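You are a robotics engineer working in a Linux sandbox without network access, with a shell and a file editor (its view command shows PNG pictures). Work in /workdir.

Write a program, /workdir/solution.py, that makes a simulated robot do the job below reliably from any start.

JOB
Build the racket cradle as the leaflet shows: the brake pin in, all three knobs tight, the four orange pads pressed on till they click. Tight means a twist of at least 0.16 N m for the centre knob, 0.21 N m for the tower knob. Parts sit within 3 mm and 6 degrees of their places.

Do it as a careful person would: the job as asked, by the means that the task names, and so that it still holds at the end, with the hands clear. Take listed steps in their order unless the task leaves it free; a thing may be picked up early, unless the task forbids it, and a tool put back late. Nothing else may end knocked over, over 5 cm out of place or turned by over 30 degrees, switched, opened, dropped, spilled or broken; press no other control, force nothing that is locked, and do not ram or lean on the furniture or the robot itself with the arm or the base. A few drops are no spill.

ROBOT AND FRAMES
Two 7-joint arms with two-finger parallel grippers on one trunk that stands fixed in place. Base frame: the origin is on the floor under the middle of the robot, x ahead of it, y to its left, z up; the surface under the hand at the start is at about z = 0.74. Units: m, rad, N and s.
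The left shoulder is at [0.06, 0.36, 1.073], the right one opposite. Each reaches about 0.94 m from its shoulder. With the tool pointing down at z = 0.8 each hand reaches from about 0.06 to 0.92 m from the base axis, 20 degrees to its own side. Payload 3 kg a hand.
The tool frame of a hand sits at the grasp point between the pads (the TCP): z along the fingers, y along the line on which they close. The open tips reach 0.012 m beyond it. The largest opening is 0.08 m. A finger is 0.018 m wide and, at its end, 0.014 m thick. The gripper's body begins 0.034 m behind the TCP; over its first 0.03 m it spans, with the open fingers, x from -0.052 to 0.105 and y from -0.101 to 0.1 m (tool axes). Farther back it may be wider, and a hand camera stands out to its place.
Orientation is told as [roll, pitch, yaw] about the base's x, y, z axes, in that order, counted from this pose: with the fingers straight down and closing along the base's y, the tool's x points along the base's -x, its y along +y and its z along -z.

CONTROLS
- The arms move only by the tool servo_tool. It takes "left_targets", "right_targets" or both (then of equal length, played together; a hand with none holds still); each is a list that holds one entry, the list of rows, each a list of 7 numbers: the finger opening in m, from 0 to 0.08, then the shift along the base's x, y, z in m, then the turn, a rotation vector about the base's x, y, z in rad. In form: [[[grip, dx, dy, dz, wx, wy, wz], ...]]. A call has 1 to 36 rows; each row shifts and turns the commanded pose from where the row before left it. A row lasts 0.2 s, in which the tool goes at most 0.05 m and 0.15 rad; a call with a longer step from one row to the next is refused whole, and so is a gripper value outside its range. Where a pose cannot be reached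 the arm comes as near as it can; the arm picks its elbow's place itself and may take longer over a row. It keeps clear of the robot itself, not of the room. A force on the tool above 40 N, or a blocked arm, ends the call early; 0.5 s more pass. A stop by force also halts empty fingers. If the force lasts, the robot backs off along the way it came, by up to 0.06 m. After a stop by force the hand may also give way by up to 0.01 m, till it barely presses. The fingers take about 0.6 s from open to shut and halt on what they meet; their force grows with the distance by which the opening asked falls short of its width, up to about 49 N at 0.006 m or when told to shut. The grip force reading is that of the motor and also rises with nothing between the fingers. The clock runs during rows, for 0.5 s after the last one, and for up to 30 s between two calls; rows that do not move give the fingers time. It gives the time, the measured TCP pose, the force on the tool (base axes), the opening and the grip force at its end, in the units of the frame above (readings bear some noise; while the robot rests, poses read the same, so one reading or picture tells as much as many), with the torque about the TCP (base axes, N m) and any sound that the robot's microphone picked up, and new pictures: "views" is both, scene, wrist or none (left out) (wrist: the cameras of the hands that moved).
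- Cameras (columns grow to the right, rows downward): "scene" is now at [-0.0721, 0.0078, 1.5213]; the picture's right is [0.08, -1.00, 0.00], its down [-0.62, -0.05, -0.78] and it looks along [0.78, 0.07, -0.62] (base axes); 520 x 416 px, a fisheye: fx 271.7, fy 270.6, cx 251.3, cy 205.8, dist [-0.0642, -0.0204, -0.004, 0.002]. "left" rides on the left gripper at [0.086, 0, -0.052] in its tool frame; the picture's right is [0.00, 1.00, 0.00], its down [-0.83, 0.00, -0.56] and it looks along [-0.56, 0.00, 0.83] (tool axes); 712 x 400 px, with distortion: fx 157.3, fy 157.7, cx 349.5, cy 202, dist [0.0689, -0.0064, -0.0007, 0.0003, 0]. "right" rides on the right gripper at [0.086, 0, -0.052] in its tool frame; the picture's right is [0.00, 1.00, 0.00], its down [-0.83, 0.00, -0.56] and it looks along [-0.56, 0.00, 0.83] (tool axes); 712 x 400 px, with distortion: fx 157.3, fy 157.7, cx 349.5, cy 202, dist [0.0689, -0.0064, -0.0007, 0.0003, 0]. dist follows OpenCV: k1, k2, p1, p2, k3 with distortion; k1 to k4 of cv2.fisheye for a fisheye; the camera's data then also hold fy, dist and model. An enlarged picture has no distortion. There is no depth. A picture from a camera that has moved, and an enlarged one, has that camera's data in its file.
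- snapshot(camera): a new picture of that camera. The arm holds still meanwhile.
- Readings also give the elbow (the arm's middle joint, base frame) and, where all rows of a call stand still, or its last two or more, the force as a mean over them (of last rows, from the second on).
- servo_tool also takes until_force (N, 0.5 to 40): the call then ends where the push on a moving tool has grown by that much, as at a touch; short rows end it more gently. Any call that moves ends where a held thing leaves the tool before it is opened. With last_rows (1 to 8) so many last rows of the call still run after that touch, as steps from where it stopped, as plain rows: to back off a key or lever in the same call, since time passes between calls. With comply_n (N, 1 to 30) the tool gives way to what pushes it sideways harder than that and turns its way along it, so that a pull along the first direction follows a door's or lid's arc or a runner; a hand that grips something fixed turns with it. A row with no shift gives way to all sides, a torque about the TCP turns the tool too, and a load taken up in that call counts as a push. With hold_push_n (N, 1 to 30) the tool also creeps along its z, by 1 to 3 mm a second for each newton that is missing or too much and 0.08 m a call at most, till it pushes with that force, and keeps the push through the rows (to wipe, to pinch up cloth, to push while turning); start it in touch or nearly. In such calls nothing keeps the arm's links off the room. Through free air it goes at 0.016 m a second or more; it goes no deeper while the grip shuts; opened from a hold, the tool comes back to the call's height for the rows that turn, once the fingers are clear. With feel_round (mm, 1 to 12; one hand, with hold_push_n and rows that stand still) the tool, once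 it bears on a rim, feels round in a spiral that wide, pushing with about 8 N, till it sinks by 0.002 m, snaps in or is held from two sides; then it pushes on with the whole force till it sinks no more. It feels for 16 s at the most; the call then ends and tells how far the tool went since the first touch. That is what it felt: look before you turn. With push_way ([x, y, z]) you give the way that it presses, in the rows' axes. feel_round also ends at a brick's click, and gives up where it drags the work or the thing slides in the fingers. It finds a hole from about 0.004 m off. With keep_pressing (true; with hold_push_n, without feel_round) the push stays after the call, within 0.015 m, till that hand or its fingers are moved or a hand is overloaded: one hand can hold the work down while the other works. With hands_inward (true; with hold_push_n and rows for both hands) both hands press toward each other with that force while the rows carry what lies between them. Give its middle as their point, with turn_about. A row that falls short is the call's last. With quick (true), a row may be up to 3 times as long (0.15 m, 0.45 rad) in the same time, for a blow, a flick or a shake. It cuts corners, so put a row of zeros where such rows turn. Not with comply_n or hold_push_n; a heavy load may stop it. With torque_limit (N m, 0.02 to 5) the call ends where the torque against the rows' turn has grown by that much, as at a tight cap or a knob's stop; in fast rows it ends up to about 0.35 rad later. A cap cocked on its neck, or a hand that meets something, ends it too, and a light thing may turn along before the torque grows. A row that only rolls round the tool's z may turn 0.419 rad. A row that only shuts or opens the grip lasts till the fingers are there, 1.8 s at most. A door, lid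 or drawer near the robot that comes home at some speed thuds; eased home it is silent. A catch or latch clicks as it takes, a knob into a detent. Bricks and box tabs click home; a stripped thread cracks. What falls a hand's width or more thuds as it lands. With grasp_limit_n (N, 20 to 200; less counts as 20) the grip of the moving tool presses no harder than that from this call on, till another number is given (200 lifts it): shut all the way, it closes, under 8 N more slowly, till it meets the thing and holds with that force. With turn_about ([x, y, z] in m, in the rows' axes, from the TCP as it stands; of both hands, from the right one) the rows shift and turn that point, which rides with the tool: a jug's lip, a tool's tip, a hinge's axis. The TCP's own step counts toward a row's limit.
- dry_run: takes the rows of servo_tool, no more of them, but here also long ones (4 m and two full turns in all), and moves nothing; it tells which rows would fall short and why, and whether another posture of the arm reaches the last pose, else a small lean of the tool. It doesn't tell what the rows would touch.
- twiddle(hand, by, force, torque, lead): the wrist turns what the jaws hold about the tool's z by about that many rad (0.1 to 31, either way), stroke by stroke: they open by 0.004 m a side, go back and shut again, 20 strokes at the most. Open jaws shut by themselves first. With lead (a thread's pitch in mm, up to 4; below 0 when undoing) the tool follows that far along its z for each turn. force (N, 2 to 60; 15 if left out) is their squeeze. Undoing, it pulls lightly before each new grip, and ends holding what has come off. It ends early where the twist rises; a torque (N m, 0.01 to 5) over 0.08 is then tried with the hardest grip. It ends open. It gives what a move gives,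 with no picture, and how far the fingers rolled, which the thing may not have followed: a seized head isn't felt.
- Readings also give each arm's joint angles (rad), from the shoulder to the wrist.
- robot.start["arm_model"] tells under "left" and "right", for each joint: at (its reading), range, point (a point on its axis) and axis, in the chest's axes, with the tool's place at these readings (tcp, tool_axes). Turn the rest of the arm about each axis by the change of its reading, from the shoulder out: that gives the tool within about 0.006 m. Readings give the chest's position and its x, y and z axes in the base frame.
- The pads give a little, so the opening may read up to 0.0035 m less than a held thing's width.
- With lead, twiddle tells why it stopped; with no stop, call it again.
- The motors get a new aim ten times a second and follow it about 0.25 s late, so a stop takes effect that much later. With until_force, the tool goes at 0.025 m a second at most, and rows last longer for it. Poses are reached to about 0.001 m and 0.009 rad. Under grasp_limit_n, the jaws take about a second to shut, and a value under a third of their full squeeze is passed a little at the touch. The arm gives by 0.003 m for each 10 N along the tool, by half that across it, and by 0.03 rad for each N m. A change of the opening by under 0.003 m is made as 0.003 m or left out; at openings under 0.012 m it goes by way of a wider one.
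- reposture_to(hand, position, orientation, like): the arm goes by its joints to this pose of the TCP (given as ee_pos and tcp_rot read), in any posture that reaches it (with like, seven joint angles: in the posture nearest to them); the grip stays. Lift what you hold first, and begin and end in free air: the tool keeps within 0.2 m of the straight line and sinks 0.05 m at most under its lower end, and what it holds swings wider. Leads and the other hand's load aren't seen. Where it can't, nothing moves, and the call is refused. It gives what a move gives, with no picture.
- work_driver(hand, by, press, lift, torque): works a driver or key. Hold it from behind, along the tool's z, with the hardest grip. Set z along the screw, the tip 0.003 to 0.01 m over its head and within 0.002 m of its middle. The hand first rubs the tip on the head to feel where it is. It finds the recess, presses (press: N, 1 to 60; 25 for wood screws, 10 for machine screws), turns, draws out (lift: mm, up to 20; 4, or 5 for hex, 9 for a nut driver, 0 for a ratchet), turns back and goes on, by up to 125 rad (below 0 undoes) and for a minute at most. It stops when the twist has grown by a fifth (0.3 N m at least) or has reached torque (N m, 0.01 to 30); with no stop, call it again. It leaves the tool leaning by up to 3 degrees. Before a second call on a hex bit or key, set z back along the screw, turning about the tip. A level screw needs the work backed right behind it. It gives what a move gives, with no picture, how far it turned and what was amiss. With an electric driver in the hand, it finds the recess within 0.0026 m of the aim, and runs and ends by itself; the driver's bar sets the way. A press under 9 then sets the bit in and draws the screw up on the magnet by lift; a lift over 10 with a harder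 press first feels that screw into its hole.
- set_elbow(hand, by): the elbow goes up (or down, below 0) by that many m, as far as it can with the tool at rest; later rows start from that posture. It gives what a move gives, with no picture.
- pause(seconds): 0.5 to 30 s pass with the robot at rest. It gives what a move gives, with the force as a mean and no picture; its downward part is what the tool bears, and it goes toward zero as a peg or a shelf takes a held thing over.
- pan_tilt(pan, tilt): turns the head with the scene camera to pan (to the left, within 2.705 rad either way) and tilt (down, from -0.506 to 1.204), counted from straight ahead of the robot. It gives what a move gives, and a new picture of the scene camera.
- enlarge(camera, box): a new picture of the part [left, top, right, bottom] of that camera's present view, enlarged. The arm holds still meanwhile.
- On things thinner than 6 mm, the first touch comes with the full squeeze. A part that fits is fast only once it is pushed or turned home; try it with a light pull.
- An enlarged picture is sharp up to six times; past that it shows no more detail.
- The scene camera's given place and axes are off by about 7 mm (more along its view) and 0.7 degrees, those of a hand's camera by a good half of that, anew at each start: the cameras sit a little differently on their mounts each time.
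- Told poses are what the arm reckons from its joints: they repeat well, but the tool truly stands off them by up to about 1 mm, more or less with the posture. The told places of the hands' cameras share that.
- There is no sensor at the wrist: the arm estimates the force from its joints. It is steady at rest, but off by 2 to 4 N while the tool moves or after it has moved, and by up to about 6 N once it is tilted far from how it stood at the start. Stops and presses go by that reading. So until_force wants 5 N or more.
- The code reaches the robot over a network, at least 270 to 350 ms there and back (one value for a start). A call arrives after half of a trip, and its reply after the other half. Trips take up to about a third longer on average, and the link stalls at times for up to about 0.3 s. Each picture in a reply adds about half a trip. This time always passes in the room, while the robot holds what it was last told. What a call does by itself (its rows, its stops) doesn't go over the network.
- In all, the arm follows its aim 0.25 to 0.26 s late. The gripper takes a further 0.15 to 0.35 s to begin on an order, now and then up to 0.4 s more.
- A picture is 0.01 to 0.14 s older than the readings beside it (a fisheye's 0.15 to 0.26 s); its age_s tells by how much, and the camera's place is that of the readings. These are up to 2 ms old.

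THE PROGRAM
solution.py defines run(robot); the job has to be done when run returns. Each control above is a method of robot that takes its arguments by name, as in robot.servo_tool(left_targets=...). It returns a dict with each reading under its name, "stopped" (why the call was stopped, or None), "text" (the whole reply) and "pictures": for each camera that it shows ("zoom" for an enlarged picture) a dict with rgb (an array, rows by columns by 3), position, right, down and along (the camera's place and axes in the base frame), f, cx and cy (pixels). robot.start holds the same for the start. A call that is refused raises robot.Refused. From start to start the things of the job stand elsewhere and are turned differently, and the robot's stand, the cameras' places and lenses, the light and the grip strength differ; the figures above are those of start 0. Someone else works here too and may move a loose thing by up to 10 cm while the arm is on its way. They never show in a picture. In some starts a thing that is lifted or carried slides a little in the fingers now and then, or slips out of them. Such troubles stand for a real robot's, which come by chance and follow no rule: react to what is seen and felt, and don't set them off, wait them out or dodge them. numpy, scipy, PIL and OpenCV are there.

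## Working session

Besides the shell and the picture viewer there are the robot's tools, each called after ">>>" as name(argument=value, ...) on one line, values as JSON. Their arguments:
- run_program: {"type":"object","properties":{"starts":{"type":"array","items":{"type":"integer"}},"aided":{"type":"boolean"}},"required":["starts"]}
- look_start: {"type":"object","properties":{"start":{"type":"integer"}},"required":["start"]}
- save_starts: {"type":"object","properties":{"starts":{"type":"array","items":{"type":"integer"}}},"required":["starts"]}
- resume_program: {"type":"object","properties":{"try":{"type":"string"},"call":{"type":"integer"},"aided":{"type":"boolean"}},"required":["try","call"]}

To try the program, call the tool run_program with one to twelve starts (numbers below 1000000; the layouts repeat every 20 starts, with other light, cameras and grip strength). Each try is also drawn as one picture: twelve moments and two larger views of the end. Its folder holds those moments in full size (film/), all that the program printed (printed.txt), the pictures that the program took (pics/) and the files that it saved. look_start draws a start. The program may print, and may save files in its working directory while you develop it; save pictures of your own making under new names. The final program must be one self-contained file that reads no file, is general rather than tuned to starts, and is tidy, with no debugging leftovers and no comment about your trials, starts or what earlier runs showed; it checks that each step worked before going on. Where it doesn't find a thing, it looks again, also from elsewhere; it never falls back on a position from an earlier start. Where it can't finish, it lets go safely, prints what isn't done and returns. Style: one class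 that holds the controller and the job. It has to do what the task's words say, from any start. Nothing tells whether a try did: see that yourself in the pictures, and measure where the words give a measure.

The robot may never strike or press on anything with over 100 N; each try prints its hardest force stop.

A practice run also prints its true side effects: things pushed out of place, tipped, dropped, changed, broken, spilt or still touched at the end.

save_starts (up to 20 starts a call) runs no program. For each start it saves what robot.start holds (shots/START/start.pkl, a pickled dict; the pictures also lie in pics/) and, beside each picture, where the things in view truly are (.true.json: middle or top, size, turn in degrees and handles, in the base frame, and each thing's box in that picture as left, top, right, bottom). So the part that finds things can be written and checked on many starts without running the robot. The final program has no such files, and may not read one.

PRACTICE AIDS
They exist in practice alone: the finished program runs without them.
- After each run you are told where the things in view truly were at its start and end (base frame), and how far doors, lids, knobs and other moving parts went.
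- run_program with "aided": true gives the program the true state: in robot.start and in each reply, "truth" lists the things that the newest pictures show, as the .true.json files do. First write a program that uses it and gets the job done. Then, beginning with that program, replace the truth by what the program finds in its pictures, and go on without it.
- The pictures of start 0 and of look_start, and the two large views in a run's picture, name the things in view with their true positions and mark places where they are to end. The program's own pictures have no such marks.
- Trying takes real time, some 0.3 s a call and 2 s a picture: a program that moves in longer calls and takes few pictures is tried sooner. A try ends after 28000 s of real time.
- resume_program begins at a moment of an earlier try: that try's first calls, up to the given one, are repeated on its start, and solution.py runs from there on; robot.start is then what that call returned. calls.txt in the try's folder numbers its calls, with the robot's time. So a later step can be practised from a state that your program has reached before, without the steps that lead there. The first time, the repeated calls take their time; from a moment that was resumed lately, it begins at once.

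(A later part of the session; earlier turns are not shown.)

View /tmp/a.png

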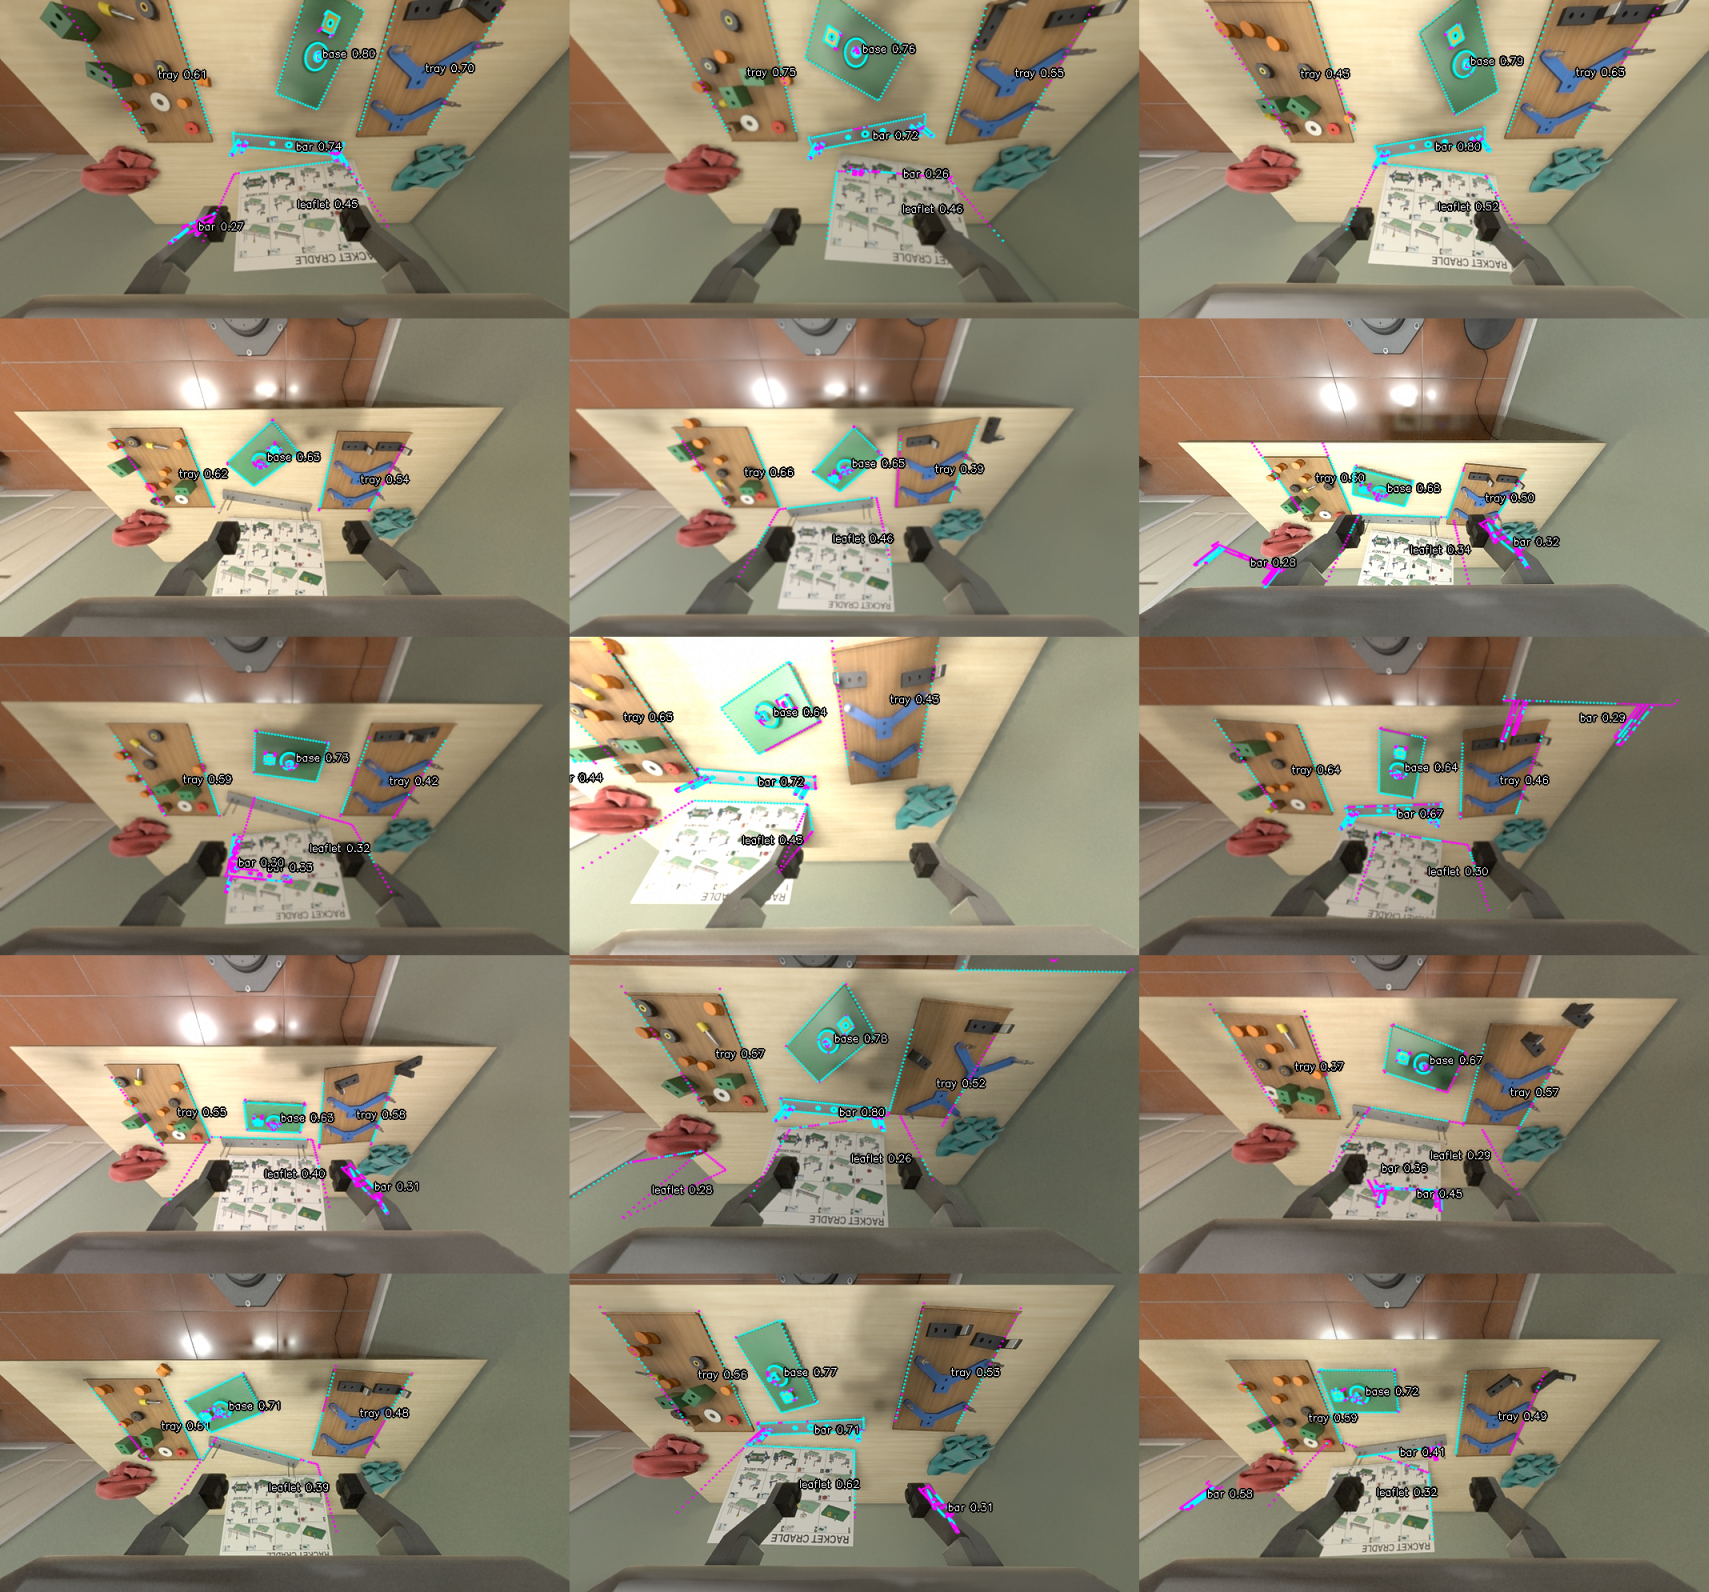

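```bash
cd /workdir; ls; ls src dev runs
```

```text
build.py
dev
pics
runs
shots
solution.py
src
start0
dev:
__pycache__
colours.pkl
ds.py
exp_head.py
g0.py
kin.py
m1.py
m2.py
m3.py
m4.py
m5.py
m6.py
m7.py
meas.py
mo.py
mounts.pkl
rb.py
sheet.py
t1.py
t2.py
t3.py
t4.py
t5.py
t6.py
truth.py
vis.py

runs:
002_start0
003_start0
004_start0
005_start0
006_start0
007_start0
008_start0
009_start0
009_start10
009_start4
010_start1
010_start11
010_start13
010_start15
010_start17
010_start2
010_start3
010_start5
010_start6
010_start7
010_start8
010_start9

src:
a_geometry.py
b_models.py
c_edges.py
d_finding.py
```

```bash
cd /workdir; cat src/a_geometry.py src/b_models.py
```

```text
"""Builds the racket cradle with two arms, guided by the cameras on the hands.

Every part has a small solid model. A part is found by matching the model's outline and edges to a
picture, gripped where the hand has room both at the part and at its place, measured again in the
fingers, lowered under force control and checked in a last picture.

Lengths are in mm, angles in rad, and a pose is a 4 x 4 matrix in the robot's base frame.
"""
import itertools
from types import SimpleNamespace as Record

import cv2
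import numpy as np
from scipy.spatial.transform import Rotation

cv2.setNumThreads(1)

# ---------------------------------------------------------------------------------------- geometry

TABLE = 740.0
UP = np.array([0.0, 0.0, 1.0])
FINGERS_DOWN = np.diag([-1.0, 1.0, -1.0])
HALF_TURN = np.pi
QUARTER_TURN = np.pi / 2


def norm(v):
    return np.linalg.norm(v, axis=-1)


def unit(v):
    return v / np.maximum(norm(v), 1e-9)[..., None]


def cross(a, b):
    return a[..., [1, 2, 0]] * b[..., [2, 0, 1]] - a[..., [2, 0, 1]] * b[..., [1, 2, 0]]


def rot(*vector):
    """The rotation matrix of a rotation vector."""
    return cv2.Rodrigues(np.array(vector, float))[0]


def rotvec(matrix):
    return Rotation.from_matrix(matrix).as_rotvec()


def swing(a, b):
    """The shortest rotation vector that takes direction a to direction b."""
    axis = cross(a, b)
    return unit(axis) * np.arctan2(norm(axis), a @ b)


def frame(place=(0, 0, 0), axes=np.eye(3)):
    pose = np.eye(4)
    pose[:3, :3], pose[:3, 3] = axes, place
    return pose


def inverse(pose):
    return frame(-pose[:3, 3] @ pose[:3, :3], pose[:3, :3].T)


def apply(pose, points):
    return np.asarray(points, float) @ pose[:3, :3].T + pose[:3, 3]


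def shifted(pose, by):
    return frame(pose[:3, 3] + by, pose[:3, :3])


def turned(pose, vector, about):
    matrix = rot(*vector)
    return frame(about + matrix @ (pose[:3, 3] - about), matrix @ pose[:3, :3])


def lean(pose):
    """The angle between the pose's z axis and the vertical."""
    return np.arccos(np.clip(pose[2, 2], -1, 1))


def circle(radius, at=(0, 0), count=32):
    """A polygon that lies as much inside the circle as outside."""
    angle = np.arange(count) * 2 * np.pi / count
    return np.c_[np.cos(angle), np.sin(angle)] * np.reshape(radius, (-1, 1)) * (1 + 3.3 / count ** 2) + at


def prism(colour, foot, z0, z1, head=None, edges='fhs', pitch=3.0):
    """A solid between two outlines, with samples of its foot's, head's and sides' edges.

    A sample holds its point, its direction, the normals of its two faces and whether these blend.
    """
    count = len(foot)
    smooth = count > 12
    low = np.c_[foot, np.full(count, z0)]
    high = np.c_[foot if head is None else head, np.full(count, z1)]
    sides = unit(cross(np.roll(low, -1, 0) - low, high - low))
    lines = []
    for ring, cap, letter in ((low, -UP, 'f'), (high, UP, 'h')):
        if letter in edges:
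            lines += zip(ring, np.roll(ring, -1, 0), sides, [cap] * count, [0] * count)
    if 's' in edges:
        lines += zip(low, high, sides, np.roll(sides, 1, 0), [smooth] * count)
    samples = [np.r_[a + share * (b - a), unit(b - a), one, other, blend] for a, b, one, other, blend in lines
               for share in shares(norm(b - a) / pitch)]
    rings = [low + share * (high - low) for share in np.linspace(0, 1, int(np.ceil((z1 - z0) / 6)) + 1)]
    skin = [a + share * (b - a) for ring in rings for a, b in zip(ring, np.roll(ring, -1, 0))
            for share in np.arange(0, 1, 5 / max(norm(b - a), 5))]
    return Record(colour=colour, corners=np.r_[low, high], normals=np.r_[sides, [-UP, UP]], skin=np.array(skin),
                  offsets=np.r_[(sides * low).sum(1), -z0, z1], edges=np.reshape(samples, (-1, 13)), smooth=smooth)


def shares(count):
    count = max(1, round(count))
    return (np.arange(count) + 0.5) / count


def box(colour, x, y, z, **options):
    return prism(colour, np.array([[x[0], y[0]], [x[1], y[0]], [x[1], y[1]], [x[0], y[1]]], float), *z, **options)


def column(colour, radius, z0, z1, at=(0, 0), tip=None, **options):
    count = 32 if radius > 7 else 20
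    return prism(colour, circle(radius, at, count), z0, z1, circle(tip or radius, at, count), **options)


def rim(radius, z, at=(0, 0), facing=1, count=20):
    """Edge samples of a hole's mouth or of a ring drawn on a face."""
    angle = np.arange(count) * 2 * np.pi / count
    c, s, zero = np.cos(angle), np.sin(angle), np.zeros(count)
    return np.c_[at[0] + radius * c, at[1] + radius * s, zero + z, -s, c, zero,
                 np.tile(facing * UP, (count, 2)), zero]


def inside(solids, points, margin=0.0):
    result = np.zeros(len(points), bool)
    for solid in solids:
        result |= (points @ solid.normals.T - solid.offsets).max(1) < margin
    return result


def hidden(solids, points, eye, margin=-0.3):
    """Tells which points lie behind one of the solids when seen from the eye."""
    result = np.zeros(len(points), bool)
    for solid in solids:
        room = solid.offsets + margin - points @ solid.normals.T
        rate = (eye - points) @ solid.normals.T
        way = room / np.where(np.abs(rate) < 1e-9, 1e-9, rate)
        result |= np.where(rate < 0, way, 0).max(1) < np.where(rate >= 0, way, 1).min(1)
    return result


def body(solids, rims=(), colour=None, **facts):
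    """Joins solids into one shape, leaving out the edges that are buried or lie flush in a face."""
    edges = np.vstack([np.zeros((0, 13))] + [solid.edges for solid in solids if not solid.smooth])
    one, other = edges[:, 6:9] * 0.2, edges[:, 9:12] * 0.2
    filled = sum(inside(solids, edges[:, :3] + i * one + j * other).astype(int) for i in (-1, 1) for j in (-1, 1))
    square = np.abs((one * other).sum(1)) < 0.01
    edges = np.vstack([edges[~(square & (filled % 2 == 0))], *(s.edges for s in solids if s.smooth), *rims])
    corners = np.vstack([solid.corners for solid in solids])
    skin = np.vstack([solid.skin for solid in solids])
    skin = skin[np.unique(np.round(skin / 2.5), axis=0, return_index=True)[1]]
    middle = (corners.min(0) + corners.max(0)) / 2
    area = max(cv2.contourArea(cv2.convexHull(solid.corners[:, :2].astype(np.float32))) for solid in solids
               if colour in (None, solid.colour)) * (3 if colour == 'blue' else 1)
    return Record(solids=solids, edges=edges, corners=corners, skin=skin, middle=middle, colour=colour, area=area,
                  radius=norm(corners - middle).max(), **facts)


def centre(thing):
    return apply(thing.pose, thing.shape.middle)


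# ------------------------------------------------------------------------------------------ models

UPRIGHT = np.eye(3)
UPSIDE_DOWN = rot(HALF_TURN, 0, 0)
ON_SIDE = rot(QUARTER_TURN, 0, 0)
ON_END = rot(0, QUARTER_TURN, 0)


def base_shape():
    solids = [box('green', (-100, 100), (-60, 60), (0, 21.5), edges='hs', pitch=8),
              column('green', 23.6, 21.5, 40, edges='h'),
              box('yellow', (42, 68), (-13, 13), (21.5, 47), edges='hs'),
              column('metal', 8, 40, 58.7, edges='s'), column('metal', 8, 58.7, 60, tip=6.7, edges='f'),
              column('metal', 4, 60, 78, edges='s', pitch=1.5), column('metal', 4, 78, 79, tip=3, edges='h')]
    return body(solids, [rim(4.7, 47, (55, 0))], colour='green', count=1, rests=[(UPRIGHT, 2 * np.pi)])


def ring_shape():
    return body([column('white', 23, 0, 9)], [rim(8.55, 9), rim(8.55, 0, facing=-1)], colour='white', count=1,
                rests=[(UPRIGHT, 0), (ON_SIDE, HALF_TURN)])


def bar_shape():
    solids = [box('grey', (-180, 180), (-22.5, 22.5), (0, 12), edges='hs', pitch=8)]
    for side in (-1, 1):
        for x, radius, top, chamfer in ((160, 4, 101, 1), (138, 3, 84, 1.4)):
            solids += [column('metal', radius, 12, top - chamfer, (side * x, 0), edges='s'),
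                       column('metal', radius, top - chamfer, top, (side * x, 0), radius - chamfer, edges='h')]
    return body(solids, [rim(8.6, 12), rim(4.9, 12, (55, 0)), rim(4.9, 12, (-55, 0))], colour='grey', count=1,
                rests=[(UPRIGHT, HALF_TURN), (ON_SIDE, 2 * np.pi)])


def pin_shape():
    solids = [column('metal', 2.45, 0, 1.5, tip=4, edges='f'), column('metal', 4, 1.5, 39, edges='s', pitch=2),
              column('yellow', 9, 39, 55.6, edges='fs', pitch=2), column('yellow', 9, 55.6, 56.6, tip=8, edges='f')]
    leaning = [(rot(angle, 0, 0), 2 * np.pi) for angle in (0.5, 1.0, 1.5)]
    return body(solids, colour='yellow', count=1, rests=[(UPRIGHT, 0), *leaning, (UPSIDE_DOWN, 0)])


def knob_shape(colour, radius, count):
    radii = radius - 1.2 * np.maximum(np.cos(np.arange(64) * np.pi / 4), 0) ** 1.5
    outline = circle(radii, count=64)
    solids = [column(colour, 0.6 * radius, 0, 4, edges='f'), prism(colour, outline, 4, 16.8, edges='f'),
              prism(colour, outline, 16.8, 18, circle(radii - 0.8, count=64), edges='fh')]
    return body(solids, [rim(5.7, 18, count=32), rim(4.05, 18, count=32), rim(4.05, 0, facing=-1)], colour=colour,
                count=count, rests=[(UPRIGHT, np.pi / 4), (UPSIDE_DOWN, np.pi / 4), (ON_SIDE, 2 * np.pi)])


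def block_shape():
    rims = [rim(4.7, z, (x, 0), facing) for x in (-11, 11) for z, facing in ((50, 1), (0, -1))]
    return body([box('green', (-23, 23), (-16, 16), (0, 50))], rims, colour='green', count=2,
                rests=[(UPRIGHT, HALF_TURN), (ON_SIDE, HALF_TURN), (ON_END, HALF_TURN)])


def arm_shape():
    leg = np.array([(-10, 20), (-55.4, 92.5), (-64.2, 99.3), (-75.2, 94.4), (-76.2, 84.5), (-34, 20)])
    solids = [box('blue', (-34, 14), (-20, 20), (0, 10), pitch=2.5)]
    for side in (-1, 1):
        at = (-66.4, side * 88.5)
        solids += [prism('blue', (leg * (1, side))[::side], 0, 10, edges='fh', pitch=5),
                   column('metal', 5.9, 10, 40.6, at, edges='hs'), column('metal', 3.4, 40.6, 54.6, at, edges='s'),
                   column('metal', 3.4, 54.6, 56, at, 2.1, edges='h')]
    rims = [rim(radius, z, (x, 0), facing) for radius, x in ((4.5, 0), (3.5, -22)) for z, facing in ((10, 1), (0, -1))]
    return body(solids, rims, colour='blue', count=2,
                rests=[(UPRIGHT, 2 * np.pi), (rot(0, 2.6, 0), 2 * np.pi), (rot(0, -1.65, 0), 2 * np.pi)])


def support_shape():
    solids = [box('black', (-55, 14), (-13, 13), (0, 12)), box('black', (-54.5, -46), (-8.6, 8.6), (12, 53.5)),
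              box('metal', (-46, -44.2), (-8, 8), (35.3, 51.6))]
    rims = [rim(radius, z, (x, 0), facing) for radius, x in ((4.5, 0), (3.5, -22)) for z, facing in ((12, 1), (0, -1))]
    rests = [UPRIGHT, ON_SIDE, ON_SIDE.T, ON_END.T, rot(0, 2.52, 0)]
    return body(solids, rims, colour='black', count=2, rests=[(rest, 2 * np.pi) for rest in rests])


def pad_shape():
    solids = [column('orange', 12, 0, 8, pitch=2), column('orange', 12, 8, 13, tip=8.5, edges='s', pitch=2),
              column('orange', 8.5, 13, 18, tip=12, edges='s', pitch=2), column('orange', 12, 18, 26, edges='fs', pitch=2),
              column('orange', 12, 26, 27, tip=11, edges='fh')]
    return body(solids, [rim(3.9, 0, facing=-1, count=32)], colour='orange', count=4,
                rests=[(UPRIGHT, 0), (UPSIDE_DOWN, 0), (ON_SIDE, 2 * np.pi)])


def tray_shape():
    solids = [box('wood', (-160, 160), (-107, 107), (0, 8), edges='h', pitch=10)]
    solids += [box('wood', x, (-107, 107), (8, 12), edges='', pitch=10) for x in ((-160, -154), (154, 160))]
    return body(solids, colour='wood', count=2, rests=[(UPRIGHT, HALF_TURN)])


def holder_shape():
    return body([box('wood', (-13, 13), (-13, 13), (0, 30))], [rim(5, 30)], colour='wood', count=1,
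                rests=[(UPRIGHT, QUARTER_TURN)])


def leaflet_shape():
    """The leaflet leans back on a stand; its foot runs along y and it faces -x."""
    foot = np.array([(0, -210), (150, -210), (150, 210), (0, 210)], float)
    wedge = prism('paper', foot, 0, 257, foot * (0.01, 1) + (148.5, 0), edges='fs', pitch=12)
    return body([wedge], colour='paper', count=1, rests=[(UPRIGHT, 2 * np.pi)])


SHAPES = {'leaflet': leaflet_shape(), 'tray': tray_shape(), 'base': base_shape(), 'bar': bar_shape(),
          'arm': arm_shape(), 'block': block_shape(), 'holder': holder_shape(), 'support': support_shape(),
          'ring': ring_shape(), 'centre knob': knob_shape('red', 19, 1), 'tower knob': knob_shape('black', 16, 2),
          'pad': pad_shape(), 'pin': pin_shape()}


FIXTURES = ('leaflet', 'tray', 'holder', 'base')


def thing_of(kind, pose):
    return Record(kind=kind, shape=SHAPES[kind], pose=pose, placed=False, score=0.0)
```

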